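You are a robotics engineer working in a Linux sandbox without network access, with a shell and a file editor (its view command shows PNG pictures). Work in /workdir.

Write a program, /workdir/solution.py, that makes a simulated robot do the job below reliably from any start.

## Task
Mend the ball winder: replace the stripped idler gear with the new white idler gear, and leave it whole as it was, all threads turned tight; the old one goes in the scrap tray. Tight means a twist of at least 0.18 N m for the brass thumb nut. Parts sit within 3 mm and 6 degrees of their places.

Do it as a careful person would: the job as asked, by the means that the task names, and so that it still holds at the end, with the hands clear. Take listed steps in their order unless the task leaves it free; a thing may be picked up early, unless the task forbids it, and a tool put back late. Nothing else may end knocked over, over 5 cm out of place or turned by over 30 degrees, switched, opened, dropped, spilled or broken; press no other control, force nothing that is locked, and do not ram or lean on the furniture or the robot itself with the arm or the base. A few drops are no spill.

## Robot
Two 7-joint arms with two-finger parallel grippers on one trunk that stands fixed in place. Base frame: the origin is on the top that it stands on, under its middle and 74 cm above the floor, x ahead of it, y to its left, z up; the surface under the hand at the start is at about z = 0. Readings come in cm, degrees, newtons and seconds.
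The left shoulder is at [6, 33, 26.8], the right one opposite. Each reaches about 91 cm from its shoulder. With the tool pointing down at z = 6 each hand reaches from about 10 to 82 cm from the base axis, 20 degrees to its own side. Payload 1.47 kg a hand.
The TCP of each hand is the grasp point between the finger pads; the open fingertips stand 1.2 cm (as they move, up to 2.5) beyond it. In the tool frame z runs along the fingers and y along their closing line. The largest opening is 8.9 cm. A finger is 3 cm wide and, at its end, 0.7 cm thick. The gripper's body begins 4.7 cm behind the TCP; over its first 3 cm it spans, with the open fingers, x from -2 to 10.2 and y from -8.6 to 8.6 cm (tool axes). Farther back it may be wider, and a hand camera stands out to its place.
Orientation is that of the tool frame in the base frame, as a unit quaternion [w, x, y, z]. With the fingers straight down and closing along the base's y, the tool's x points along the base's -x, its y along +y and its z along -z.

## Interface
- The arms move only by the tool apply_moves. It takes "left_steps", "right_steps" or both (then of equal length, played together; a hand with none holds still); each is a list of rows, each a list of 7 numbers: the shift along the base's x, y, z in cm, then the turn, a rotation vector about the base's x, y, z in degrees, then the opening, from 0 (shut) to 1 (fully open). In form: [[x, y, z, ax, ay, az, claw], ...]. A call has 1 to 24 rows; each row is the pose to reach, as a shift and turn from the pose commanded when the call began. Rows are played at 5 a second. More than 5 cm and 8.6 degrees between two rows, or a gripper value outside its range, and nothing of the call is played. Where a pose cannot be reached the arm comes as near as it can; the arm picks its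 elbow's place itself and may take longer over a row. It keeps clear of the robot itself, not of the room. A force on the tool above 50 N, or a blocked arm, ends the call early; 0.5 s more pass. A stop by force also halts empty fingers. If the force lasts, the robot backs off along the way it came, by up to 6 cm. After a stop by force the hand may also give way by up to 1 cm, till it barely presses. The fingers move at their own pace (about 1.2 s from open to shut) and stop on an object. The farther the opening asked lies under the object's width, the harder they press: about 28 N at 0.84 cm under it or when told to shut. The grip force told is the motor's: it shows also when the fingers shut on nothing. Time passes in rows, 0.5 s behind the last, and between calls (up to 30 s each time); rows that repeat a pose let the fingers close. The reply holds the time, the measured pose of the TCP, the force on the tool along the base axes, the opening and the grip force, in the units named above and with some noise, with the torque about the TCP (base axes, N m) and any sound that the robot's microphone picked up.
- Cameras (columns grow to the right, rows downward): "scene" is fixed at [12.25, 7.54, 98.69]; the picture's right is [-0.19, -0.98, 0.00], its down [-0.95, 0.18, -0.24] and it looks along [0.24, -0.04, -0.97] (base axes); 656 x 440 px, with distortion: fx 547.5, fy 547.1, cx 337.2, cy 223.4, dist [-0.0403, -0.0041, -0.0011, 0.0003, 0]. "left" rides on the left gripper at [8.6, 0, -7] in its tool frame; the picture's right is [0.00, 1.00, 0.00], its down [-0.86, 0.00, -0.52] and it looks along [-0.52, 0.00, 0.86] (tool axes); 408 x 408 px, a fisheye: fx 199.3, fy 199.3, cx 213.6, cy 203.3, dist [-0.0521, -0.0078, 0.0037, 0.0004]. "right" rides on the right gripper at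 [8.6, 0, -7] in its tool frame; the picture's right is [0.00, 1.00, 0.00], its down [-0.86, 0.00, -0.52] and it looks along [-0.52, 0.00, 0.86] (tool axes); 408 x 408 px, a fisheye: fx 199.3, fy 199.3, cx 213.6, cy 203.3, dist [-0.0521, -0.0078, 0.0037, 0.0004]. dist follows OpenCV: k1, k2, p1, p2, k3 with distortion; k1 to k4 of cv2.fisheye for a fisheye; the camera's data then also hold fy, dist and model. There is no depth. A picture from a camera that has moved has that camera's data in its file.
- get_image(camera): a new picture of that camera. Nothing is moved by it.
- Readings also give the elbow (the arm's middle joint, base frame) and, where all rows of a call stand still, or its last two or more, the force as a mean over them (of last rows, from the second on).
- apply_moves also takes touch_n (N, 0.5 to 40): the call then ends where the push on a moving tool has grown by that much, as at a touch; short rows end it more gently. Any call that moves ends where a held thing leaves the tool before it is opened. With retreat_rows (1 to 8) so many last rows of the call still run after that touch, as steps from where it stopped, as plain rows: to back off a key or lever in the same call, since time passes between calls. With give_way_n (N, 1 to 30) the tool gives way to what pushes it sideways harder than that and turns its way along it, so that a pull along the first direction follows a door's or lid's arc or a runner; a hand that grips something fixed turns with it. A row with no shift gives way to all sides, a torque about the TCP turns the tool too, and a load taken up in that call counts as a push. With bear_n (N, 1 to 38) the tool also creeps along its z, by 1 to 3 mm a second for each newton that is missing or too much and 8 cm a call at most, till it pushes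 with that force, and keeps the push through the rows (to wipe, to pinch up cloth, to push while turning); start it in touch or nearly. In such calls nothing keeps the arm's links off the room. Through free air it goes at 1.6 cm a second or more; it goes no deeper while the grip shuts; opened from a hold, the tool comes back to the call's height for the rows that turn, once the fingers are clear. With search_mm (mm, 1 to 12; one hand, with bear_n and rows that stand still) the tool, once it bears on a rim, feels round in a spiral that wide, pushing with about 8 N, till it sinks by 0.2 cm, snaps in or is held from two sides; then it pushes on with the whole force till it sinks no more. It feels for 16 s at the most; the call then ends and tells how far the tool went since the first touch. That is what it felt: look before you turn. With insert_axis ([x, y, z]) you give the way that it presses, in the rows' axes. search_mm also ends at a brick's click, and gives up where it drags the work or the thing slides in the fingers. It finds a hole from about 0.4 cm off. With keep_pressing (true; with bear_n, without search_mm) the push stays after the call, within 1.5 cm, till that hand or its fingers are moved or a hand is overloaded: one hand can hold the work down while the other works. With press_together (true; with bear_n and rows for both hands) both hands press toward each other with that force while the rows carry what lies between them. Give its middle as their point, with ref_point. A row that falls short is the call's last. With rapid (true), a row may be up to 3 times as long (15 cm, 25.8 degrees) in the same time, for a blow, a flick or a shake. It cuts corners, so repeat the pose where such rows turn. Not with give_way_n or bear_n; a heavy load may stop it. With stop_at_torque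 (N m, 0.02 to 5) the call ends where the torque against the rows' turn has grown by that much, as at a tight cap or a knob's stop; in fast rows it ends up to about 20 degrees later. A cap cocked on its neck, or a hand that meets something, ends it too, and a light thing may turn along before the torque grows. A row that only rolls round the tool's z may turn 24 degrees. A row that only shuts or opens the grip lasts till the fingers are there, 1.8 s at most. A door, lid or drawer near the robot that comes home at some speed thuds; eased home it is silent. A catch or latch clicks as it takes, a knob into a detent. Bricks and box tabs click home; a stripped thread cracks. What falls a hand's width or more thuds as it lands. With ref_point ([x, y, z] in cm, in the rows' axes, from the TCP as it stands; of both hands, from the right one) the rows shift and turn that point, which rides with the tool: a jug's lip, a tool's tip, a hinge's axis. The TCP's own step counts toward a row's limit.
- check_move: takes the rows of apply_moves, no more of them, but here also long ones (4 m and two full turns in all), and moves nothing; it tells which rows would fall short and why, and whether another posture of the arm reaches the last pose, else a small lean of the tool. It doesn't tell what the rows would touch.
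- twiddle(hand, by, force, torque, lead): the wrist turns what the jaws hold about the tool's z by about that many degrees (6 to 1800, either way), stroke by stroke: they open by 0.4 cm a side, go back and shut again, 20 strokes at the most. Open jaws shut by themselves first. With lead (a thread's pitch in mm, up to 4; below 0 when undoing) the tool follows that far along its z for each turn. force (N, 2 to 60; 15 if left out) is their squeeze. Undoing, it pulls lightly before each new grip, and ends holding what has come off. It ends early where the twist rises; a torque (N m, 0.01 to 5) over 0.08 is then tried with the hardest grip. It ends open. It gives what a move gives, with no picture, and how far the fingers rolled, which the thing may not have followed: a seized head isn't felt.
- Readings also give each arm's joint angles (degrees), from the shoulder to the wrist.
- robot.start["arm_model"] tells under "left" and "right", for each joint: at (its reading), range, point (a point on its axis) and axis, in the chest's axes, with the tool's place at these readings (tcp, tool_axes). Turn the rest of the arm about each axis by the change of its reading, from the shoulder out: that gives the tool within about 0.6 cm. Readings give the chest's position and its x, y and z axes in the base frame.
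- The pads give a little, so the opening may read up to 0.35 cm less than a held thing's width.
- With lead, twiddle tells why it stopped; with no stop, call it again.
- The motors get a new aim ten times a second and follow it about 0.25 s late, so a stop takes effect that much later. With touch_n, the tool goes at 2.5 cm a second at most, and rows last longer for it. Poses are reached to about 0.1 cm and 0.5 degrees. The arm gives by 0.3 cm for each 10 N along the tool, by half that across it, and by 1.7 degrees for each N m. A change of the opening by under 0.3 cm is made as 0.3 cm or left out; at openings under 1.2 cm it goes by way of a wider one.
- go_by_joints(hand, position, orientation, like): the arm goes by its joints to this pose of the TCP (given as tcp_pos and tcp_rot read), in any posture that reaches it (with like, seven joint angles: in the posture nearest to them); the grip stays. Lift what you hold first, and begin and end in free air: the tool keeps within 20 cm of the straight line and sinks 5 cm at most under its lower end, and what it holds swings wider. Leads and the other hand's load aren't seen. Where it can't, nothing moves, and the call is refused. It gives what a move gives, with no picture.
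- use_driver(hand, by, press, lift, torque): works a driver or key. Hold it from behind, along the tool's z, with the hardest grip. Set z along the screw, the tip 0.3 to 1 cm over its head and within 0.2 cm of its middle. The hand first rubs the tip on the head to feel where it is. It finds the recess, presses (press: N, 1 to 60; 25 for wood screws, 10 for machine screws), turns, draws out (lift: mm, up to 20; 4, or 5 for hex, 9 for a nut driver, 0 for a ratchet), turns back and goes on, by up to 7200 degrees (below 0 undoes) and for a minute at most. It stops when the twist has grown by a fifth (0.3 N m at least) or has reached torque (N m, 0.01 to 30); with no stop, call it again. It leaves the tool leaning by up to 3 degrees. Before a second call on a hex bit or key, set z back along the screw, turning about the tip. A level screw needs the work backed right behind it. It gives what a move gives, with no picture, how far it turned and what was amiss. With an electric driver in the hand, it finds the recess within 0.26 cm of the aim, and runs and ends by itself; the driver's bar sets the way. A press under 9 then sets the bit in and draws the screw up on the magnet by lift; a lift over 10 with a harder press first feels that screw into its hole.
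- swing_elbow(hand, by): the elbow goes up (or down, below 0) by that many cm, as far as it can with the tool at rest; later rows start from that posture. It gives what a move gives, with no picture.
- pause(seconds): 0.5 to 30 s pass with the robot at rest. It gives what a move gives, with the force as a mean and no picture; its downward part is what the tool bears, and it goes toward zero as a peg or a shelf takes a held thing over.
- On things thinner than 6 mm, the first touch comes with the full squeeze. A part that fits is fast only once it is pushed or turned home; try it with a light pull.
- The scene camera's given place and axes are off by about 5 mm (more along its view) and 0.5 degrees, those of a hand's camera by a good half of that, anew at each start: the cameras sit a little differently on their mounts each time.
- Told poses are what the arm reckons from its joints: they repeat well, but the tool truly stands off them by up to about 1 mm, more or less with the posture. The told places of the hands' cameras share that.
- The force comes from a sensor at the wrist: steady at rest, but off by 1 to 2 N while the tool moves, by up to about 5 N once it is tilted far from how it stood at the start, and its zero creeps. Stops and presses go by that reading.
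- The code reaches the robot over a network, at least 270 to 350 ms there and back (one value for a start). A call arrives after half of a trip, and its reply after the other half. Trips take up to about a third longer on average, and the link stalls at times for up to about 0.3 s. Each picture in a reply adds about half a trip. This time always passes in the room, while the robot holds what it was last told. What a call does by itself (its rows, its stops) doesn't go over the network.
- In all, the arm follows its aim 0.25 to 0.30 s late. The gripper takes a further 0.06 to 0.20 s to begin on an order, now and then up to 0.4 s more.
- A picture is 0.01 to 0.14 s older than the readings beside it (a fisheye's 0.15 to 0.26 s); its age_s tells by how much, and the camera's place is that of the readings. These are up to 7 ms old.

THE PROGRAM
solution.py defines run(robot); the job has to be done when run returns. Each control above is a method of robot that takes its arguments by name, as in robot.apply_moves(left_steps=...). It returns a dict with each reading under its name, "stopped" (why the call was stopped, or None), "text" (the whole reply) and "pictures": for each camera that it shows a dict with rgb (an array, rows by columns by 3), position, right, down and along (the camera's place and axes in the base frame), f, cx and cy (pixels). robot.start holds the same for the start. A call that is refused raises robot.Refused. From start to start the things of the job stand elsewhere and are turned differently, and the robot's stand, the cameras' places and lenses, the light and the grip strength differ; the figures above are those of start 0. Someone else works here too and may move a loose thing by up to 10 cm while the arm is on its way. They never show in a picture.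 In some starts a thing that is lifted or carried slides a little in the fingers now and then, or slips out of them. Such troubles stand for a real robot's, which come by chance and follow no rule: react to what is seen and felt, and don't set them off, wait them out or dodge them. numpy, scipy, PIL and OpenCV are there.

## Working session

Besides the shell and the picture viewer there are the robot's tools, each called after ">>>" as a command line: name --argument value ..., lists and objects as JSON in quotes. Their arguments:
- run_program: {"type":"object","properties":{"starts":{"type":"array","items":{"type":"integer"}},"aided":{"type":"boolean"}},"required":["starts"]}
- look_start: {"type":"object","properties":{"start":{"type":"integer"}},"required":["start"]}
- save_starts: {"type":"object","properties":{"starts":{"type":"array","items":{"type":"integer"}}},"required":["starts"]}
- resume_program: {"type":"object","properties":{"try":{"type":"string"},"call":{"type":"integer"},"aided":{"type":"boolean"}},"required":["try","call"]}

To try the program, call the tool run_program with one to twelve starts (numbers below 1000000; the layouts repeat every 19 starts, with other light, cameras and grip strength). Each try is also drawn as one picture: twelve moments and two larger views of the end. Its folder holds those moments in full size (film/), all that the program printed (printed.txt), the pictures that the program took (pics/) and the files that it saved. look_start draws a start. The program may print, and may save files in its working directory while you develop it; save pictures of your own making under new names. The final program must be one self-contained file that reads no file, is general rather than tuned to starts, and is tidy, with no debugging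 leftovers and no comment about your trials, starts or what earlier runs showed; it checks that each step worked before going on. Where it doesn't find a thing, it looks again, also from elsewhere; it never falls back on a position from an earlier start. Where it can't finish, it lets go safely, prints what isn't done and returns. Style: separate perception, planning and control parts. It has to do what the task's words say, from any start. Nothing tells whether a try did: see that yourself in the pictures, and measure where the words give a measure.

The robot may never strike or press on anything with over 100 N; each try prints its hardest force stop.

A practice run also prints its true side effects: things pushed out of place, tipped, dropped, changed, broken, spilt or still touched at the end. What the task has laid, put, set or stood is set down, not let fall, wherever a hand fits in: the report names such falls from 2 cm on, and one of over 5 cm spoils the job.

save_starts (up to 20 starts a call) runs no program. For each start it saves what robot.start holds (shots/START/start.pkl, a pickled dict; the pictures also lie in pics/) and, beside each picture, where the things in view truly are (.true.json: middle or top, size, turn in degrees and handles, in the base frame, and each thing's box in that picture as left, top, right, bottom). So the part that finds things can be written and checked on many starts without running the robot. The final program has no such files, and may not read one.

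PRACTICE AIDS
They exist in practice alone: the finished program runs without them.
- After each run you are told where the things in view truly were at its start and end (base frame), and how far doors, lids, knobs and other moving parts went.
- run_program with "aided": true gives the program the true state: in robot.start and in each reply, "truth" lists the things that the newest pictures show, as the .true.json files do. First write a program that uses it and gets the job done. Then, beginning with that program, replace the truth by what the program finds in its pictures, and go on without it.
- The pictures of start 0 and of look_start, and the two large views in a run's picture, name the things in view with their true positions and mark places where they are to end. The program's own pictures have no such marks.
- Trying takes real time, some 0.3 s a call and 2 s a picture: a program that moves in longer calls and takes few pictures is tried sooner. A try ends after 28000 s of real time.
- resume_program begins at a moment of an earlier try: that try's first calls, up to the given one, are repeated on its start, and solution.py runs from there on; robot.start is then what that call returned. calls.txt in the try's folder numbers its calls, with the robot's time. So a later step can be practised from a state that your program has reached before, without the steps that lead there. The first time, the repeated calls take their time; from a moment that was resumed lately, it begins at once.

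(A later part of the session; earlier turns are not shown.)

View /workdir/tmp/a.png

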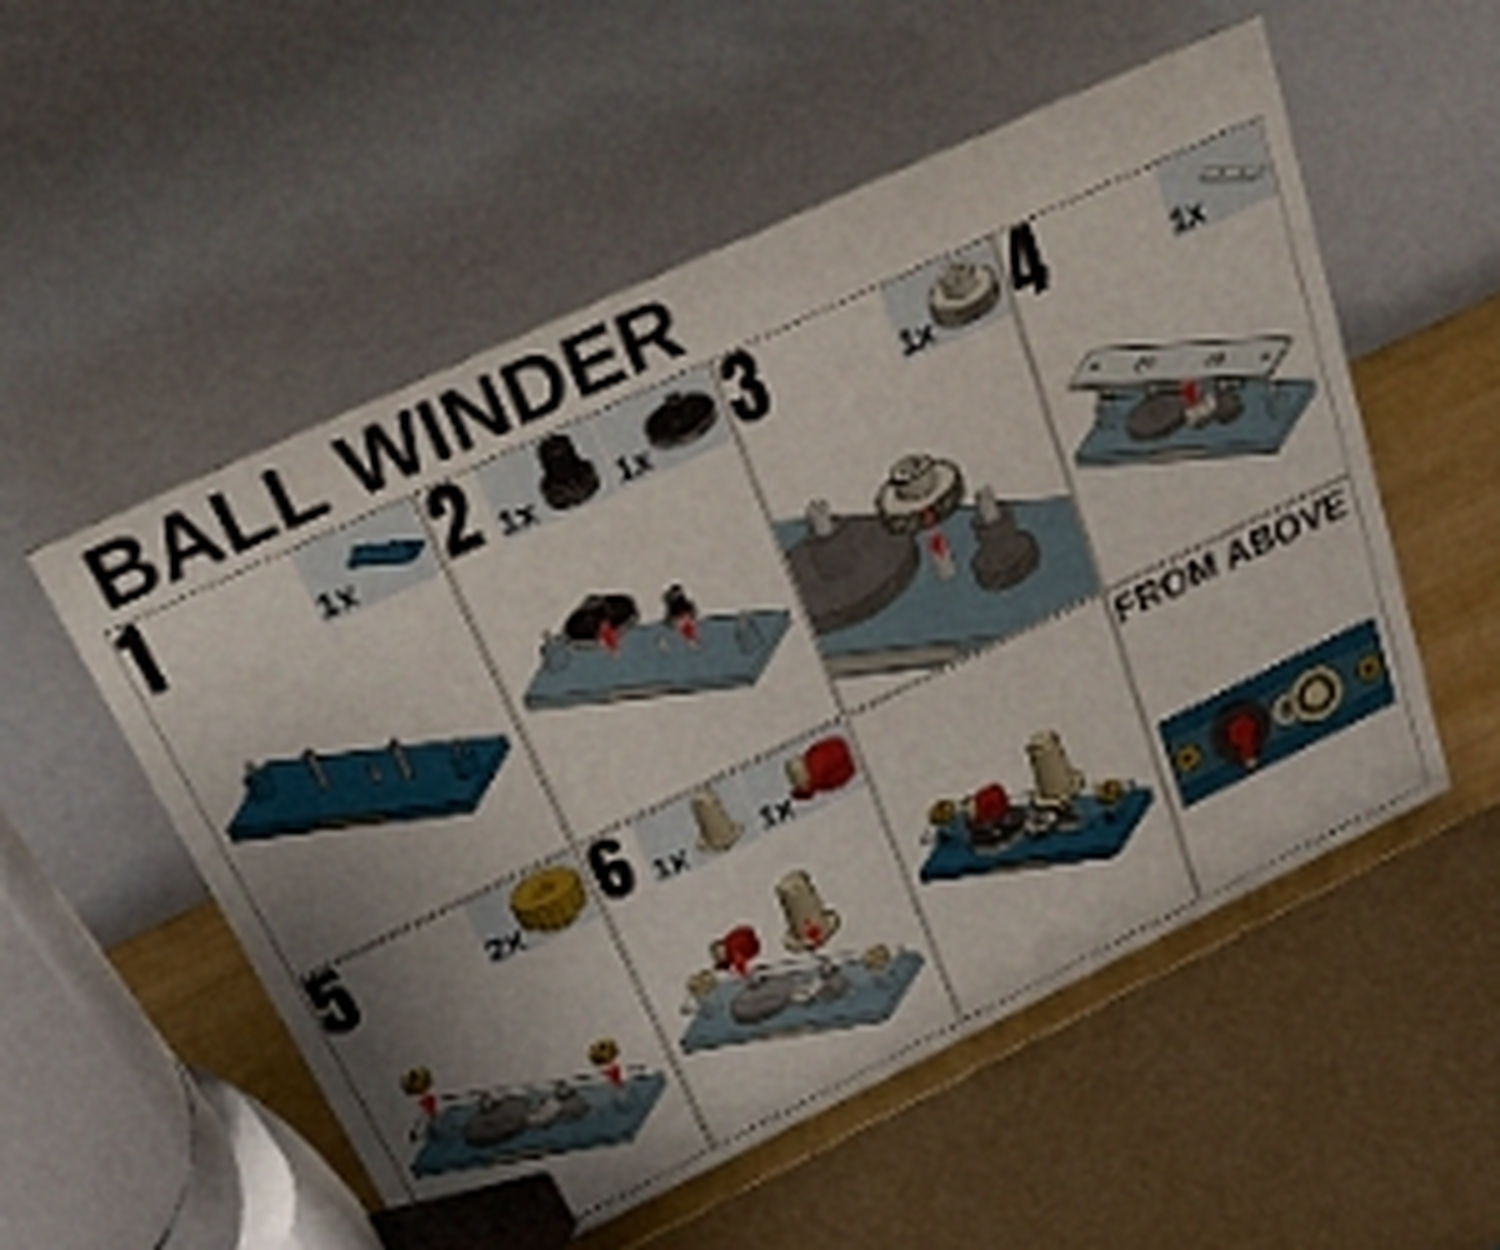

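View /workdir/tmp/sheet6.png

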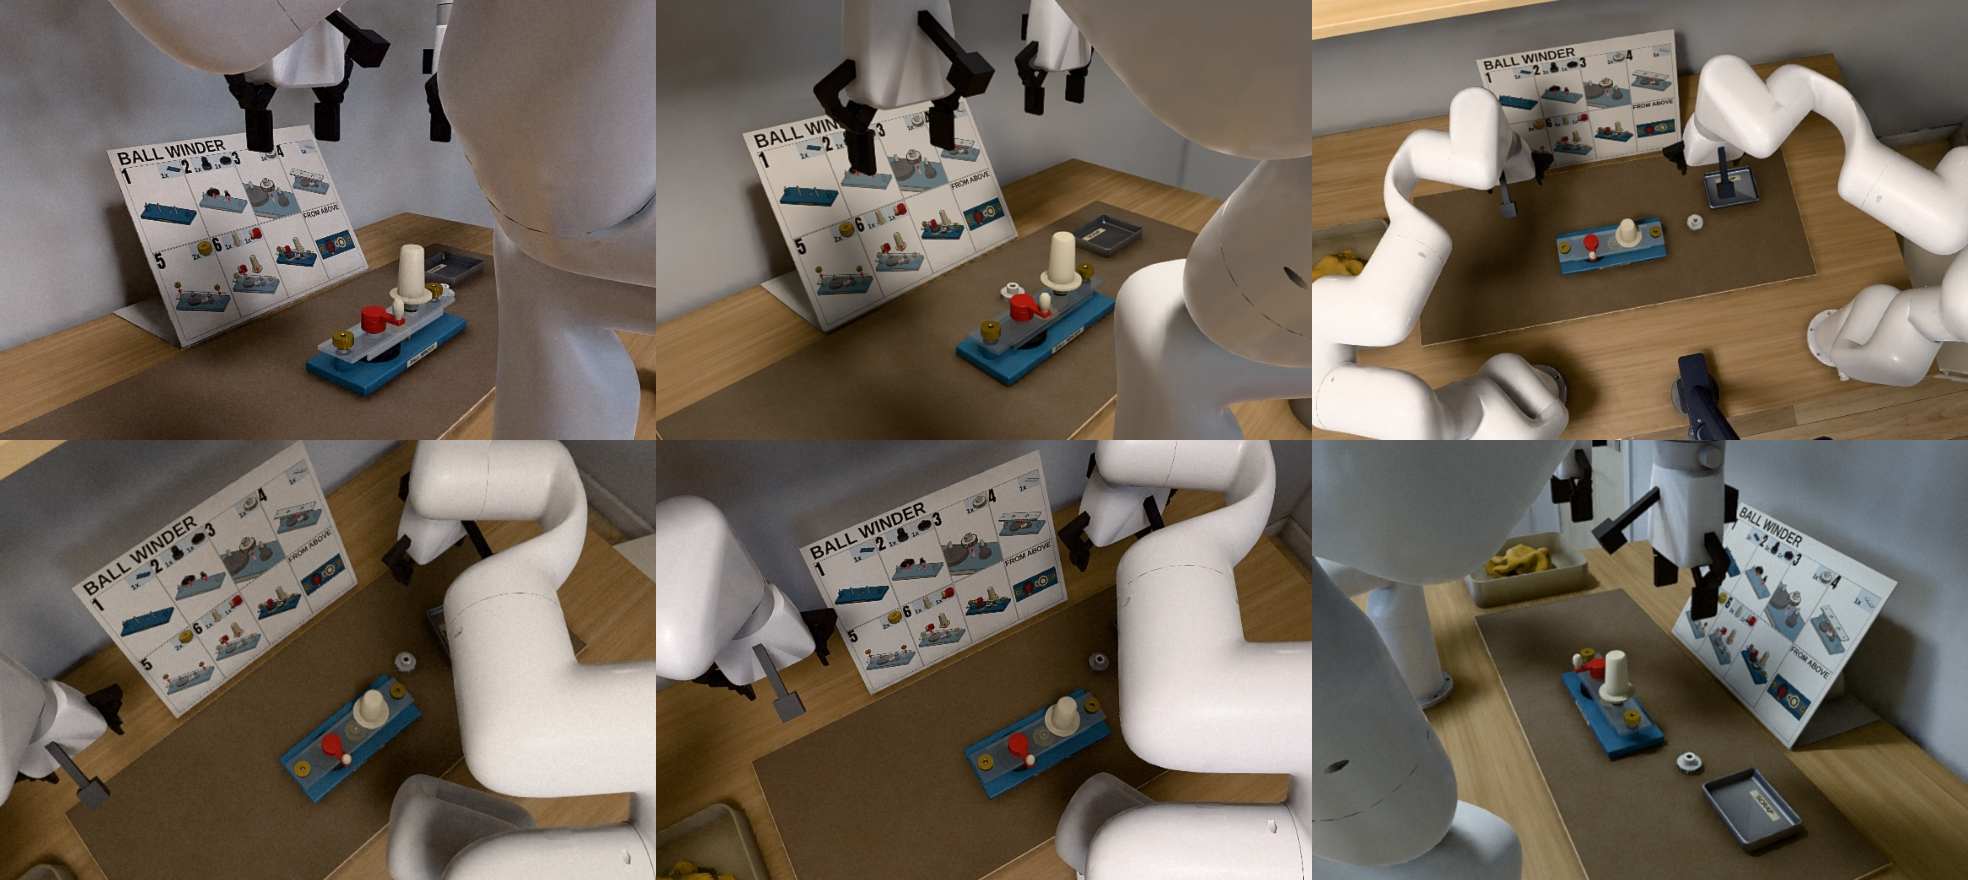

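View /workdir/tmp/sheet12.png

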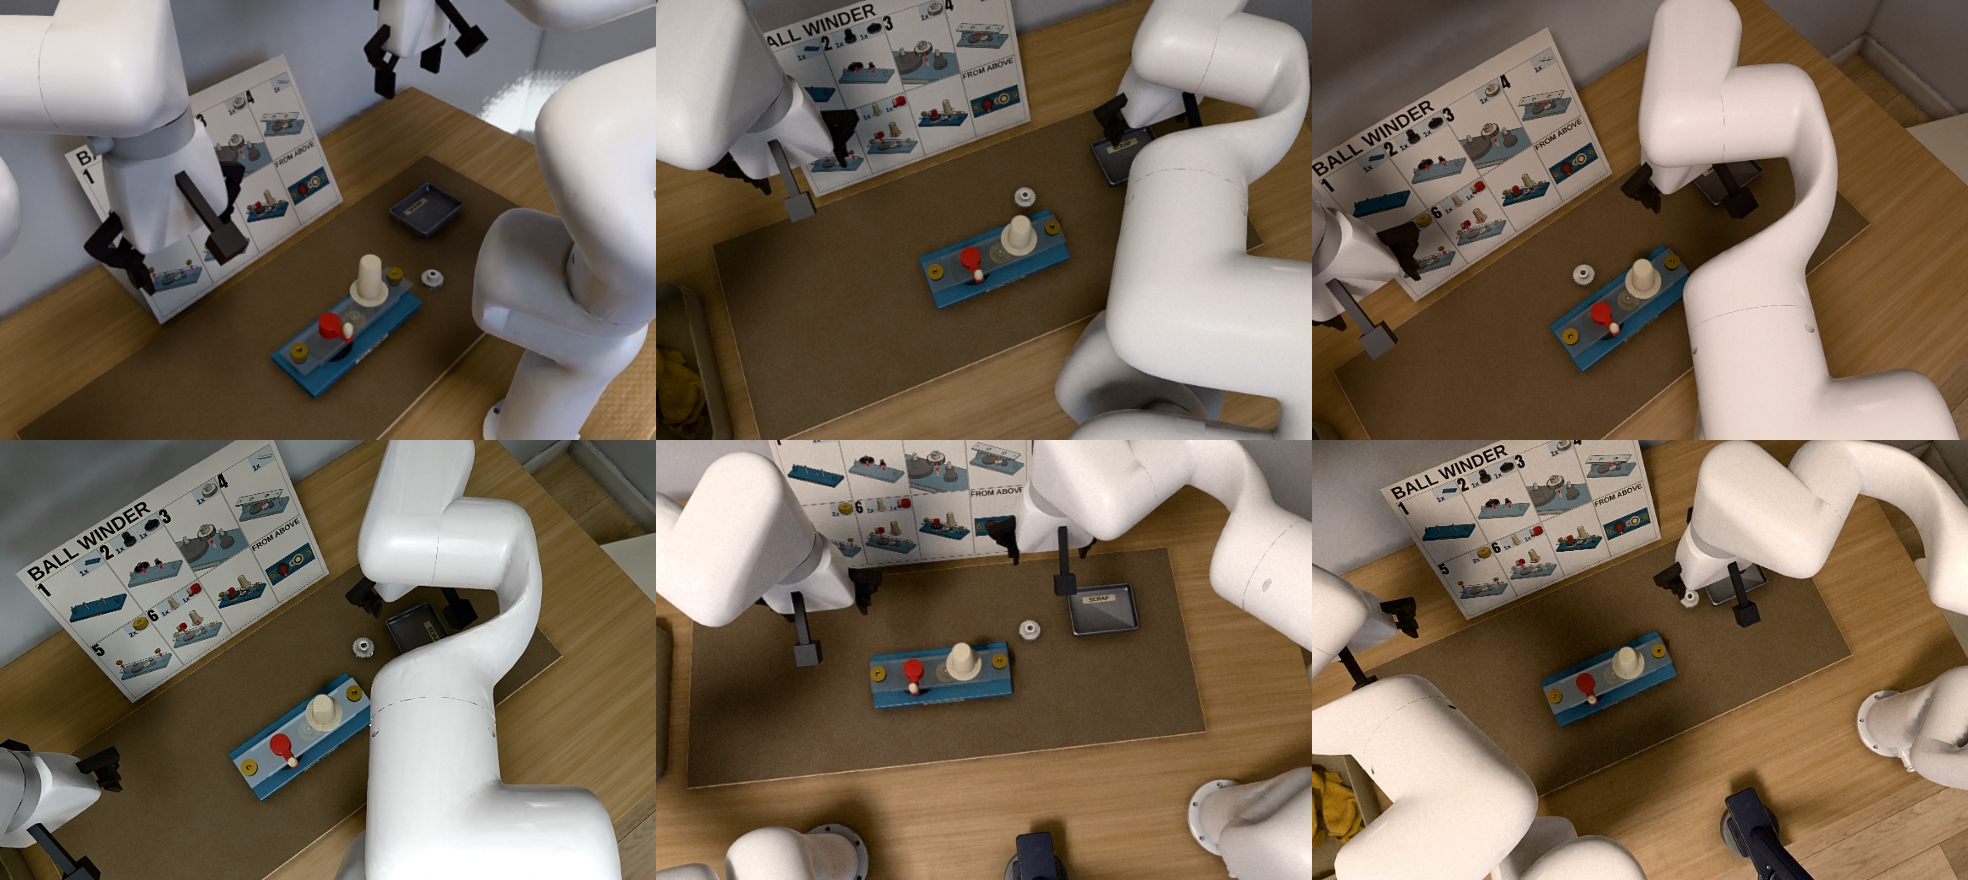

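```bash
mkdir -p /workdir/dev; cd /workdir; cat > dev/base.py <<'EOF'
import pickle, math, json
import numpy as np, cv2
from scipy.spatial.transform import Rotation as Rot

def qmat(q):
    return Rot.from_quat([q[1], q[2], q[3], q[0]]).as_matrix()
DOWN = np.diag([-1., 1., -1.])
def down(yaw=0., pitch=0.):
    return Rot.from_euler('z', yaw, degrees=True).as_matrix() @ Rot.from_euler('y', pitch, degrees=True).as_matrix() @ DOWN

class Arm:
    def __init__(s, robot, name):
        s.robot, s.name = robot, name
        s.last = robot.start
        s.sync(); s.claw = min(1., robot.start[name+'_opening']/8.87)
        s.n = 0
    def get(s, k): return np.array(s.last[s.name+'_'+k])
    def sync(s):
        s.p = s.get('tcp_pos').astype(float); s.R = qmat(s.get('tcp_rot'))
    def show(s, tag=''):
        R = qmat(s.get('tcp_rot'))
        print(f"[{tag}] t={s.last['clock']} {s.name} pos={s.get('tcp_pos')} cmd={np.round(s.p,2)} rot={np.round(Rot.from_matrix(R@DOWN.T).as_rotvec(degrees=True),1)} F={s.get('force')} T={s.get('wrist_torque')} op={s.get('opening')} gf={s.get('grasp_force')} stop={s.last['stopped']}")
    def move(s, p=None, R=None, claw=None, step=4., turn=8., hold=0, **kw):
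        p = s.p if p is None else np.array(p, float); R = s.R if R is None else R
        if claw is not None: s.claw = claw
        while True:
            d = p - s.p; w = Rot.from_matrix(R @ s.R.T).as_rotvec(degrees=True)
            n = max(1, math.ceil(max(np.linalg.norm(d)/step, np.linalg.norm(w)/turn)))
            m = min(n, 24-hold)
            rows = [[*(d*i/n), *(w*i/n), s.claw] for i in range(1, m+1)]
            if m == n: rows += [rows[-1]]*hold
            rows = [[float(v) for v in r] for r in rows]
            s.last = s.robot.apply_moves(**{s.name+'_steps': rows}, **kw)
            if s.last['stopped']:
                s.sync(); return s.last
            s.p = s.p + d*m/n; s.R = Rot.from_rotvec(w*m/n, degrees=True).as_matrix() @ s.R
            if m == n: return s.last
    def pic(s, tag, cam=None):
        r = s.robot.get_image(camera=cam or s.name)
        pickle.dump(r, open(f'{tag}.pkl', 'wb'))
        return r
def truth(r, name):
    return [t for t in r['truth'] if t['name'] == name and 'centre' in t]
EOF
cat > dev/e1.py <<'EOF'
def run(robot):
    print(robot.start['truth'])
    L = Arm(robot, 'left'); Rr = Arm(robot, 'right')
    c = np.array([35.5, 12, 0])
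    r = L.move(c+[0,0,24], down(0)); print(r['text']); print(r.keys(), r['pictures'].keys())
    r = L.pic('a0'); print(r['text']); print(r.keys())
    L.move(c+[0,4.2,14.5], down(0)); L.show(); L.pic('a1')
    L.move(c+[0,10.2,13], down(0)); L.show(); L.pic('a2')
    L.move(c+[0,10.2,20], down(0))
    L.move(c+[0,-4.2,18], down(0)); L.show(); L.pic('a3')
    L.move(c+[0,0,22], down(0))
    L.move(c+[-10,0,18], down(0,-30)); L.show(); L.pic('a4')
    L.move(c+[-10,0,10], down(0,-30)); L.show(); L.pic('a5')
    L.move(c+[-10,0,22], down(0)); L.show()
    L.move(c+[0,0,22], down(90)); L.show(); L.pic('a6')
    L.move(c+[0,0,22], down(0)); L.show()
    L.move(c+[0,0,22], down(-90)); L.show(); L.pic('a7')
    L.move(c+[0,0,22], down(0)); L.show()
    L.move(c+[4,-17.3,22], down(0)); L.show()
    L.move(c+[4,-17.3,7], down(0)); L.show(); L.pic('a8')
    L.move(c+[4,-17.3,22], down(0)); L.show()
    print(L.last['text'])
EOF
cat dev/base.py dev/e1.py > solution.py
```

```text
(no output)
```

>>> run_program --starts '[0]' --aided true

```text
start 0: the program ran to its end; ended at 38 s after 25 calls; force stops 1, the hardest at 55 N; side effects: bw cone is still touched; picture: runs/002_start0/film.png
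truly, at the start (base frame, cm): drive gear middle [35.5, 16.2, 4.2], turned -90.0 degrees; white idler gear middle [39.5, -5.3, 2.0], turned -89.0 degrees; gear cover middle [35.5, 12.0, 4.6], turned -90.0 degrees; brass thumb nut middle [35.5, 22.2, 6.2], turned -90.0 degrees; brass thumb nut middle [35.5, 1.8, 6.2], turned -90.0 degrees; winder crank middle [34.1, 16.2, 8.1], turned -90.0 degrees; winding cone middle [35.5, 7.8, 10.1], turned -90.0 degrees; stripped idler gear middle [35.5, 11.0, 3.7], turned -90.0 degrees; scrap tray top [44.5, -18.0, 1.3], turned -90.0 degrees; ball winder base middle [35.5, 12.0, 4.0], turned -90.0 degrees; brown project board middle [38.5, 12.0, 0.5], turned -90.0 degrees; scrap tray middle [44.5, -18.0, 1.9], turned -90.0 degrees; winder leaflet middle [67.5, 12.0, 13.3], turned -90.0 degrees
truly, at the end (base frame, cm): drive gear middle [35.5, 16.2, 4.2], turned -90.0 degrees; cone pinion middle [35.5, 7.8, 4.2], turned -90.0 degrees; white idler gear middle [39.5, -5.3, 2.0], turned -89.0 degrees; gear cover middle [35.5, 12.0, 4.6], turned -90.0 degrees; brass thumb nut middle [35.5, 22.2, 6.2], turned -90.0 degrees; brass thumb nut middle [35.5, 1.8, 6.2], turned -90.0 degrees; winder crank middle [34.1, 16.2, 8.1], turned -90.0 degrees; winding cone middle [35.5, 7.8, 10.1], turned -90.0 degrees; stripped idler gear middle [35.5, 11.0, 3.7], turned -90.0 degrees; scrap tray top [44.5, -18.0, 1.3], turned -90.0 degrees; ball winder base middle [35.5, 12.0, 4.0], turned -90.0 degrees; brown project board middle [38.5, 12.0, 0.5], turned -90.0 degrees; scrap tray middle [44.5, -18.0, 1.9], turned -90.0 degrees; winder leaflet middle [67.5, 12.0, 13.3], turned -90.0 degrees
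t=[ -0.1 -30.2   0. ] F=[-1.  -1.5 -1.2] T=[ 0.16 -0.21  0.15] op=8.87 gf=0.2 stop=None
[] t=16.0 left pos=[25.53 12.04  9.96] cmd=[25.5 12.  10. ] rot=[  0.1 -29.9   0. ] F=[-1.  -1.5 -1. ] T=[ 0.19 -0.2   0.14] op=8.87 gf=0.0 stop=None
[] t=18.2 left pos=[25.51 11.96 21.96] cmd=[25.5 12.  22. ] rot=[-0.2  0.1 -0.2] F=[-0.1  0.4  0.4] T=[-0.04 -0.02  0.  ] op=8.87 gf=0.1 stop=None
[] t=21.5 left pos=[35.54 12.01 21.91] cmd=[35.5 12.  22. ] rot=[-0.4  0.1 90.1] F=[-0.4  0.3  0.1] T=[-0.04 -0.07 -0.01] op=8.87 gf=0.0 stop=None
[] t=25.3 left pos=[35.54 11.96 21.96] cmd=[35.5 12.  22. ] rot=[ 0.   0.  -0.2] F=[-0.2  0.1 -0.2] T=[-0.01 -0.02 -0.02] op=8.87 gf=0.0 stop=None
[] t=28.6 left pos=[35.45 11.88 21.88] cmd=[35.5 12.  22. ] rot=[ -0.5  -0.  -90. ] F=[-0.2  0.  -0.6] T=[ 0.01 -0.02  0.  ] op=8.87 gf=0.0 stop=None
[] t=32.5 left pos=[35.55 11.96 22.02] cmd=[35.5 12.  22. ] rot=[-0.1 -0.1  0.2] F=[ 0.  -0.2 -0.3] T=[ 0.02 -0.01  0.  ] op=8.87 gf=0.1 stop=None
[] t=34.1 left pos=[37.87  1.87 21.93] cmd=[39.5 -5.3 22. ] rot=[0.1 0.  0. ] F=[-0.3  0.2 -0.4] T=[-0.03 -0.05  0.  ] op=8.87 gf=0.0 stop=None
[] t=35.8 left pos=[37.9   1.91 15.52] cmd=[37.9   1.91 15.52] rot=[ 1.4 -0.2  0.3] F=[0.7 0.7 4.6] T=[ 0.15  0.04 -0.03] op=8.93 gf=0.4 stop=stopped in row 4 (left hand): the force on the tool passed its limit at 55 N (the readings are from after the stop); the commanded pose is now the measured one
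[] t=37.4 left pos=[37.9   1.88 15.57] cmd=[39.5 -5.3 22. ] rot=[ 0.9 -0.3  0.2] F=[0.7 1.  5.5] T=[ 0.21  0.05 -0.03] op=8.87 gf=0.1 stop=None
clock: 37.4
left_tcp_pos: [37.9, 1.88, 15.57]
left_tcp_rot: [0.003, -0.002, 1.0, 0.008]
left_force: [0.7, 1.0, 5.5]
left_wrist_torque: [0.21, 0.05, -0.03]
left_opening: 8.87
left_grasp_force: 0.1
left_joint angles: [149.1, -78.1, -74.7, 121.9, -72.1, 97.3, -86.2]
left_elbow: [32.99, 43.21, 34.21]
left hand out of reach, approached as far as the arm can: row 1 (row 1: the arm would meet the other arm; short by 3.3 cm and 0.0 degrees)
right_tcp_pos: [37.57, -10.94, 34.21]
right_tcp_rot: [0.0, 0.0, 1.0, 0.0]
right_force: [-0.1, -0.3, -0.1]
right_wrist_torque: [0.05, -0.02, 0.0]
right_opening: 8.87
right_grasp_force: 0.1
right_joint angles: [48.0, -18.4, -10.9, 116.5, -3.5, 81.6, -141.8]
right_elbow: [3.8, -36.91, 56.2]
left joints allow a turn about the tool's z of: [90.0, -300.0]
chest position: [-0.01, -0.01, 26.8]
chest axes: [[1.0, 0.0, 0.0001], [0.0, 1.0, 0.0], [-0.0001, 0.0, 1.0]]
stops so far: 1, the hardest at 55 N
```

```bash
cd /workdir; ls runs/002_start0 runs/002_start0/pics; cat runs/002_start0/printed.txt | cut -c1-600 | head -70; cat runs/002_start0/calls.txt | cut -c1-200 | head -8
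cat > dev/sheet.py <<'EOF'
import sys, pickle, numpy as np
from PIL import Image
def load(f):
    if f.endswith('.pkl'):
        r = pickle.load(open(f,'rb')); return Image.fromarray(list(r['pictures'].values())[0]['rgb'])
    return Image.open(f).convert('RGB')
out, scale, cols = sys.argv[1], float(sys.argv[2]), int(sys.argv[3])
ims = [load(f) for f in sys.argv[4:]]
ims = [i.resize((int(i.width*scale), int(i.height*scale)), Image.LANCZOS) for i in ims]
w = max(i.width for i in ims); h = max(i.height for i in ims)
W = Image.new('RGB', (w*cols, h*((len(ims)+cols-1)//cols)))
for k,i in enumerate(ims): W.paste(i, (k%cols*w, k//cols*h))
W.save(out)
EOF
cd runs/002_start0; python3 ../../dev/sheet.py ../../tmp/a.png 2.2 2 a1.pkl a3.pkl a4.pkl a5.pkl
```

```text
runs/002_start0:
a0.pkl
a1.pkl
a2.pkl
a3.pkl
a4.pkl
a5.pkl
a6.pkl
a7.pkl
a8.pkl
calls.txt
film
film.png
pics
printed.txt
solution.py

runs/002_start0/pics:
000_left.json
000_left.png
000_right.json
000_right.png
000_scene.json
000_scene.png
002_left.json
002_left.png
004_left.json
004_left.png
007_left.json
007_left.png
010_left.json
010_left.png
014_left.json
014_left.png
016_left.json
016_left.png
020_left.json
020_left.png
024_left.json
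024_left.png
029_left.json
029_left.png
[{'name': 'drive gear', 'centre': [35.5, 16.2, 4.2], 'size': [6.7, 6.7, 3.1], 'yaw': -90.0, 'tilt': 0, 'foot_top_z': [2.6, 5.7]}, {'name': 'white idler gear', 'centre': [39.5, -5.3, 2.0], 'size': [3.5, 3.5, 2.1], 'yaw': -89.0, 'tilt': 0, 'foot_top_z': [0.9, 3.0]}, {'name': 'gear cover', 'centre': [35.5, 12.0, 4.6], 'size': [23.6, 5.4, 1.6], 'yaw': -90.0, 'tilt': 0, 'foot_top_z': [3.8, 5.4]}, {'name': 'brass thumb nut', 'centre': [35.5, 22.2, 6.2], 'size': [2.6, 2.6, 1.6], 'yaw': -90.0, 'tilt': 0, 'foot_top_z': [5.4, 7.0]}, {'name': 'brass thumb nut', 'centre': [35.5, 1.8, 6.2], 'size': [2.6, 2
clock: 1.7
left_tcp_pos: [35.44, 12.0, 23.98]
left_tcp_rot: [0.0, 0.0, 1.0, 0.0]
left_force: [0.3, 0.0, 0.2]
left_wrist_torque: [0.0, 0.04, 0.0]
left_opening: 8.87
left_grasp_force: 0.1
left_joint angles: [42.1, -21.5, -5.9, 136.1, -2.4, 65.3, -142.4]
left_elbow: [2.02, 37.3, 56.0]
right_tcp_pos: [37.56, -10.94, 34.23]
right_tcp_rot: [0.0, 0.0, 1.0, 0.0]
right_force: [0.0, -0.1, 0.1]
right_wrist_torque: [0.0, 0.0, 0.0]
right_opening: 8.87
right_grasp_force: 0.1
right_joint angles: [48.0, -18.4, -10.9, 116.5, -3.5, 81.6, -141.8]
right_elbow: [3.79, -36.89, 56.21]
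left joints allow a turn about the tool's z of: [40.0, -360.0]
chest position: [-0.01, -0.01, 26.8]
chest axes: [[1.0, 0.0, 0.0], [0.0, 1.0, 0.0], [0.0, 0.0, 1.0]]
dict_keys(['stopped', 'text', 'clock', 'left_tcp_pos', 'left_tcp_rot', 'left_force', 'left_wrist_torque', 'left_opening', 'left_grasp_force', 'left_joint angles', 'left_elbow', 'right_tcp_pos', 'right_tcp_rot', 'right_force', 'right_wrist_torque', 'right_opening', 'right_grasp_force', 'right_joint angles', 'right_elbow', "left joints allow a turn about the tool's z of", 'chest position', 'chest axes', 'truth', 'pictures']) dict_keys([])
taken
dict_keys(['stopped', 'text', 'taken', 'truth', 'pictures'])
[] t=3.7 left pos=[35.48 16.22 14.53] cmd=[35.5 16.2 14.5] rot=[-0.1  0.   0.1] F=[0.  0.4 0.1] T=[-0.05 -0.01  0.  ] op=8.87 gf=0.0 stop=None
[] t=5.5 left pos=[35.47 22.2  12.95] cmd=[35.5 22.2 13. ] rot=[-0.2  0.   0. ] F=[-0.5  0.1 -0.3] T=[-0.01 -0.08  0.  ] op=8.87 gf=0.1 stop=None
[] t=9.9 left pos=[35.57  7.86 17.97] cmd=[35.5  7.8 18. ] rot=[-0.1 -0.1  0. ] F=[ 0.2  0.  -0.2] T=[0.   0.02 0.  ] op=8.87 gf=0.1 stop=None
[] t=14.2 left pos=[25.52 11.98 17.96] cmd=[25.5 12.  18. ] rot=[ -0.1 -30.2   0. ] F=[-1.  -1.5 -1.2] T=[ 0.16 -0.21  0.15] op=8.87 gf=0.2 stop=None
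[] t=16.0 left pos=[25.53 12.04  9.96] cmd=[25.5 12.  10. ] rot=[  0.1 -29.9   0. ] F=[-1.  -1.5 -1. ] T=[ 0.19 -0.2   0.14] op=8.87 gf=0.0 stop=None
[] t=18.2 left pos=[25.51 11.96 21.96] cmd=[25.5 12.  22. ] rot=[-0.2  0.1 -0.2] F=[-0.1  0.4  0.4] T=[-0.04 -0.02  0.  ] op=8.87 gf=0.1 stop=None
[] t=21.5 left pos=[35.54 12.01 21.91] cmd=[35.5 12.  22. ] rot=[-0.4  0.1 90.1] F=[-0.4  0.3  0.1] T=[-0.04 -0.07 -0.01] op=8.87 gf=0.0 stop=None
[] t=25.3 left pos=[35.54 11.96 21.96] cmd=[35.5 12.  22. ] rot=[ 0.   0.  -0.2] F=[-0.2  0.1 -0.2] T=[-0.01 -0.02 -0.02] op=8.87 gf=0.0 stop=None
[] t=28.6 left pos=[35.45 11.88 21.88] cmd=[35.5 12.  22. ] rot=[ -0.5  -0.  -90. ] F=[-0.2  0.  -0.6] T=[ 0.01 -0.02  0.  ] op=8.87 gf=0.0 stop=None
[] t=32.5 left pos=[35.55 11.96 22.02] cmd=[35.5 12.  22. ] rot=[-0.1 -0.1  0.2] F=[ 0.  -0.2 -0.3] T=[ 0.02 -0.01  0.  ] op=8.87 gf=0.1 stop=None
[] t=34.1 left pos=[37.87  1.87 21.93] cmd=[39.5 -5.3 22. ] rot=[0.1 0.  0. ] F=[-0.3  0.2 -0.4] T=[-0.03 -0.05  0.  ] op=8.87 gf=0.0 stop=None
[] t=35.8 left pos=[37.9   1.91 15.52] cmd=[37.9   1.91 15.52] rot=[ 1.4 -0.2  0.3] F=[0.7 0.7 4.6] T=[ 0.15  0.04 -0.03] op=8.93 gf=0.4 stop=stopped in row 4 (left hand): the force on the tool passed its limit at 55 N (the readings are from after the stop); the commanded pose is now the measured one
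[] t=37.4 left pos=[37.9   1.88 15.57] cmd=[39.5 -5.3 22. ] rot=[ 0.9 -0.3  0.2] F=[0.7 1.  5.5] T=[ 0.21  0.05 -0.03] op=8.87 gf=0.1 stop=None
clock: 37.4
left_tcp_pos: [37.9, 1.88, 15.57]
left_tcp_rot: [0.003, -0.002, 1.0, 0.008]
left_force: [0.7, 1.0, 5.5]
left_wrist_torque: [0.21, 0.05, -0.03]
left_opening: 8.87
left_grasp_force: 0.1
left_joint angles: [149.1, -78.1, -74.7, 121.9, -72.1, 97.3, -86.2]
left_elbow: [32.99, 43.21, 34.21]
left hand out of reach, approached as far as the arm can: row 1 (row 1: the arm would meet the other arm; short by 3.3 cm and 0.0 degrees)
right_tcp_pos: [37.57, -10.94, 34.21]
right_tcp_rot: [0.0, 0.0, 1.0, 0.0]
right_force: [-0.1, -0.3, -0.1]
right_wrist_torque: [0.05, -0.02, 0.0]
right_opening: 8.87
right_grasp_force: 0.1
right_joint angles: [48.0, -18.4, -10.9, 116.5, -3.5, 81.6, -141.8]
right_elbow: [3.8, -36.91, 56.2]
left joints allow a turn about the tool's z of: [90.0, -300.0]
chest position: [-0.01, -0.01, 26.8]
chest axes: [[1.0, 0.0, 0.0001], [0.0, 1.0, 0.0], [-0.0001, 0.0, 1.0]]
stops so far: 1, the hardest at 55 N
1 1.7 s apply_moves
2 2.0 s get_image
3 3.7 s apply_moves
4 4.0 s get_image
5 5.5 s apply_moves
6 5.9 s get_image
7 7.4 s apply_moves
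8 9.9 s apply_moves
```

View /workdir/tmp/a.png

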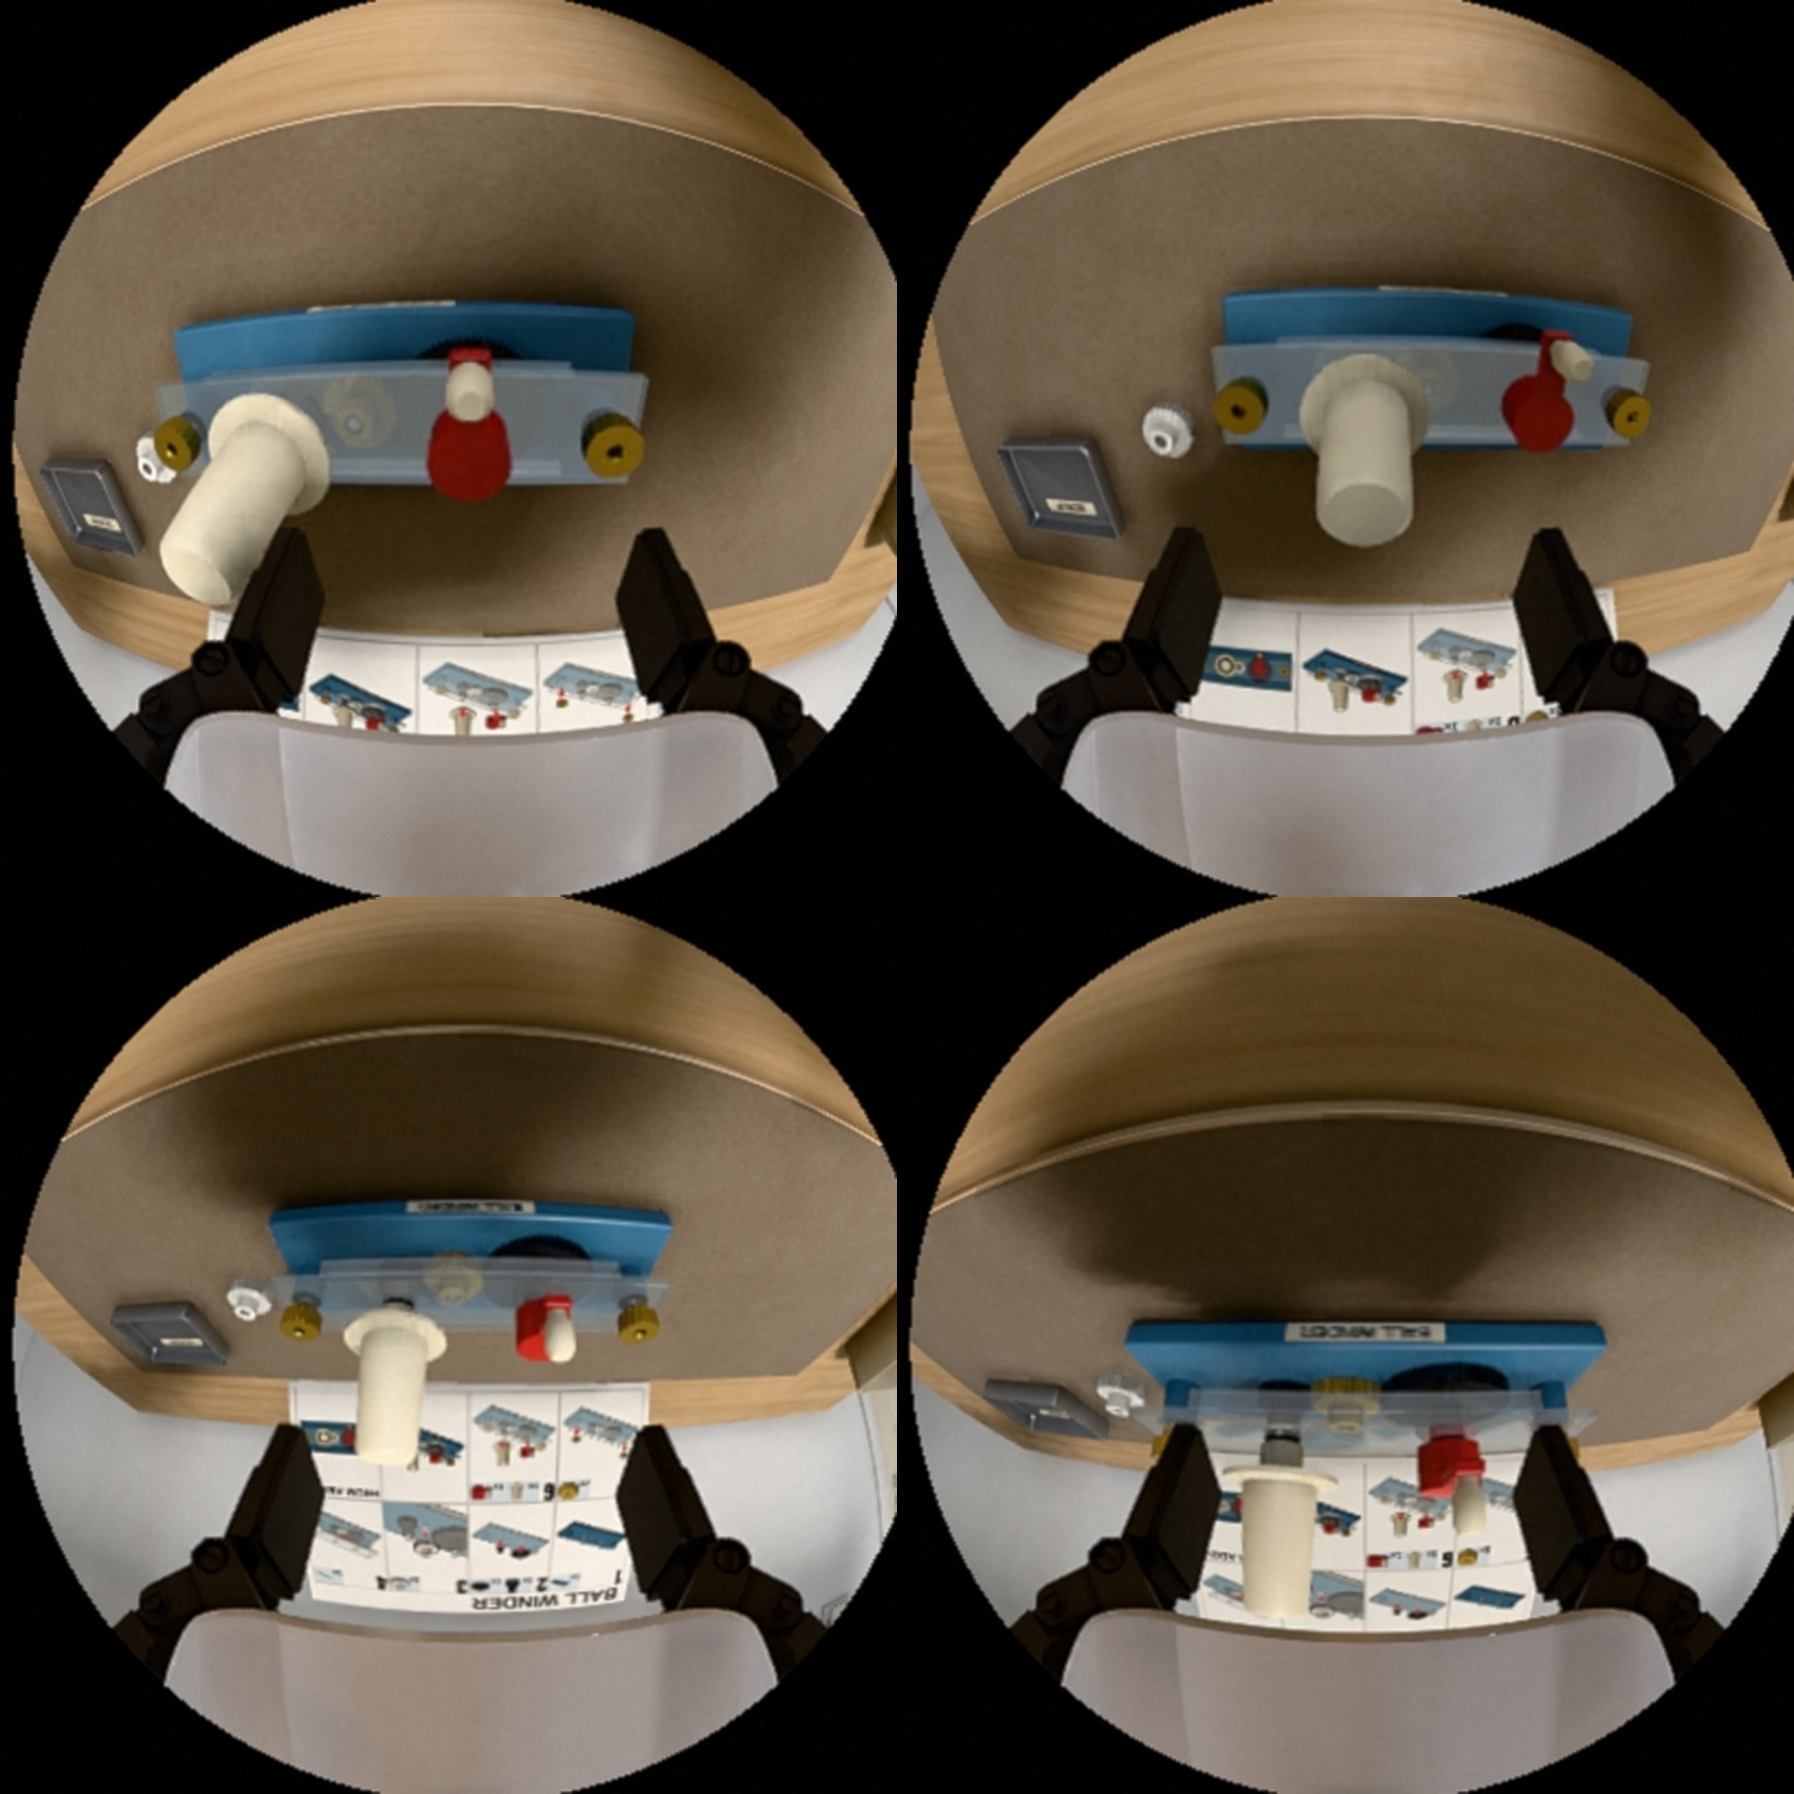

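```bash
cd /workdir; cat > dev/base.py <<'EOF'
import pickle, math, json
import numpy as np, cv2
from scipy.spatial.transform import Rotation as Rot
np.set_printoptions(suppress=True, precision=2, linewidth=200)
def qmat(q):
    return Rot.from_quat([q[1], q[2], q[3], q[0]]).as_matrix()
DOWN = np.diag([-1., 1., -1.])
def down(yaw=0., pitch=0.):
    return Rot.from_euler('z', yaw, degrees=True).as_matrix() @ Rot.from_euler('y', pitch, degrees=True).as_matrix() @ DOWN
class Short(Exception): pass
class Arm:
    def __init__(s, robot, name):
        s.robot, s.name = robot, name
        s.last = robot.start
        if name+'_opening' not in s.last: s.last = robot.pause(seconds=0.5)
        s.claw = min(1., s.last[name+'_opening']/8.87)
        if s.last[name+'_grasp_force'] > 5: s.claw = max(0, s.claw-0.1)
    def get(s, k): return np.array(s.last[s.name+'_'+k], float)
    @property
    def p(s): return s.get('tcp_pos')
    @property
    def R(s): return qmat(s.get('tcp_rot'))
    def extra(s):
        keys = ('clock','left_','right_','chest','left joints','right joints','stops so far')
        return ' | '.join(l for l in s.last['text'].split('\n') if not l.startswith(keys))
    def show(s, tag=''):
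        e = Rot.from_matrix(s.R@DOWN.T).as_euler('ZYX', degrees=True)
        print(f"[{tag}] t={s.last['clock']} p={s.p} ypr={np.round(e,1)} F={s.get('force')} T={s.get('wrist_torque')} op={s.get('opening')} gf={s.get('grasp_force')} {s.extra()}")
    def rows(s, rows, **kw):
        rows = [[float(v) for v in r] for r in rows]
        s.last = s.robot.apply_moves(**{s.name+'_steps': rows}, **kw)
        return s.last
    def rel(s, d=(0,0,0), w=(0,0,0), step=4., turn=8., hold=0, **kw):
        d = np.array(d, float); w = np.array(w, float)
        n = max(1, math.ceil(max(np.linalg.norm(d)/step, np.linalg.norm(w)/turn)))
        while n > 0:
            m = min(n, 24-hold)
            rows = [[*(d*i/n), *(w*i/n), s.claw] for i in range(1, m+1)]
            if m == n: rows += [rows[-1]]*hold
            s.rows(rows, **kw)
            if s.last['stopped']: return s.last
            if 'out of reach' in s.last['text']:
                s.show('short'); print(s.get('joint angles')); raise Short()
            d = d*(n-m)/n; w = w*(n-m)/n; n -= m
        return s.last
    def move(s, p=None, R=None, claw=None, trim=0, **kw):
        if claw is not None: s.claw = claw/8.87
        p = s.p if p is None else np.array(p, float)
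        for i in range(1+trim):
            w = np.zeros(3) if R is None else Rot.from_matrix(R @ s.R.T).as_rotvec(degrees=True)
            if i and np.linalg.norm(p-s.p) < 0.025 and np.linalg.norm(w) < 0.25: break
            s.rel(p-s.p, w, **kw)
            if s.last['stopped']: break
        return s.last
    def grip(s, w):
        s.claw = min(1, max(0, w/8.87)); return s.rel(hold=2)
    def do(s, fn, **kw):
        s.last = getattr(s.robot, fn)(**kw); return s.last
    def pic(s, tag, cam=None):
        r = s.robot.get_image(camera=cam or s.name)
        r = dict(r); r['read'] = {k: v for k, v in s.last.items() if k != 'pictures'}
        pickle.dump(r, open(f'{tag}.pkl', 'wb'))
        return r
def truth(r, name):
    return [t for t in r['truth'] if t['name'] == name and 'centre' in t]
def tshow(r, *names):
    for t in r['truth']:
        if 'centre' in t and any(n in t['name'] for n in names): print('   T', t['name'], t['centre'], 'yaw', t['yaw'], 'tilt', t['tilt'], t['foot_top_z'])
EOF
cat > dev/e2.py <<'EOF'
def run(robot):
    L = Arm(robot, 'left'); A = Arm(robot, 'right')
    c = np.array([35.5, 12, 0])
    L.move([25,55,35]); L.show()
    A.move(c+[0,-4.2,24], down(-90), trim=3); A.show(); print(A.get('joint angles'))
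    A.move(c+[0,-4.2,13], down(-90), claw=6, trim=3); A.show('at cone'); A.pic('c0')
    A.grip(0); A.show('grip')
    for i in range(8):
        A.rel([0,0,0.15], hold=2); A.show('pull')
    A.rel([0,0,3], step=.5); A.show('up'); tshow(A.pic('c1'), 'cone', 'base')
    A.rel([0,0,4]); 
    A.move(c+[13,14,20]); A.move(c+[13,14,9.5], down(-90), trim=3); A.show(); tshow(A.pic('c2'), 'cone', 'base')
    A.rel([0,0,-2], step=0.2, touch_n=3); A.show('touch')
    A.grip(6); A.show('open'); A.rel([0,0,10]); tshow(A.pic('c3'), 'cone', 'base')
    A.move(c+[0,4.2,20], down(-180)); print(A.get('joint angles'))
    A.move(c+[0,4.2,8.6], down(-180), trim=3); A.show('at crank'); A.pic('k0')
    A.grip(0); A.show('grip')
    for i in range(8):
        A.rel([0,0,0.15], hold=2); A.show('pull')
    A.rel([0,0,3], step=.5); A.show('up'); tshow(A.pic('k1'), 'crank', 'base')
    A.rel([0,0,4]); 
    A.move(c+[13,3,16]); A.move(c+[13,3,5], down(-180), trim=3); A.show(); tshow(A.pic('k2'), 'crank', 'base')
    A.rel([0,0,-2], step=0.2, touch_n=3); A.show('touch')
    A.grip(6); A.show('open'); A.rel([0,0,12]); tshow(A.pic('k3'), 'crank', 'base', 'cone')
EOF
cat dev/base.py dev/e2.py > solution.py
```

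```text
(no output)
```

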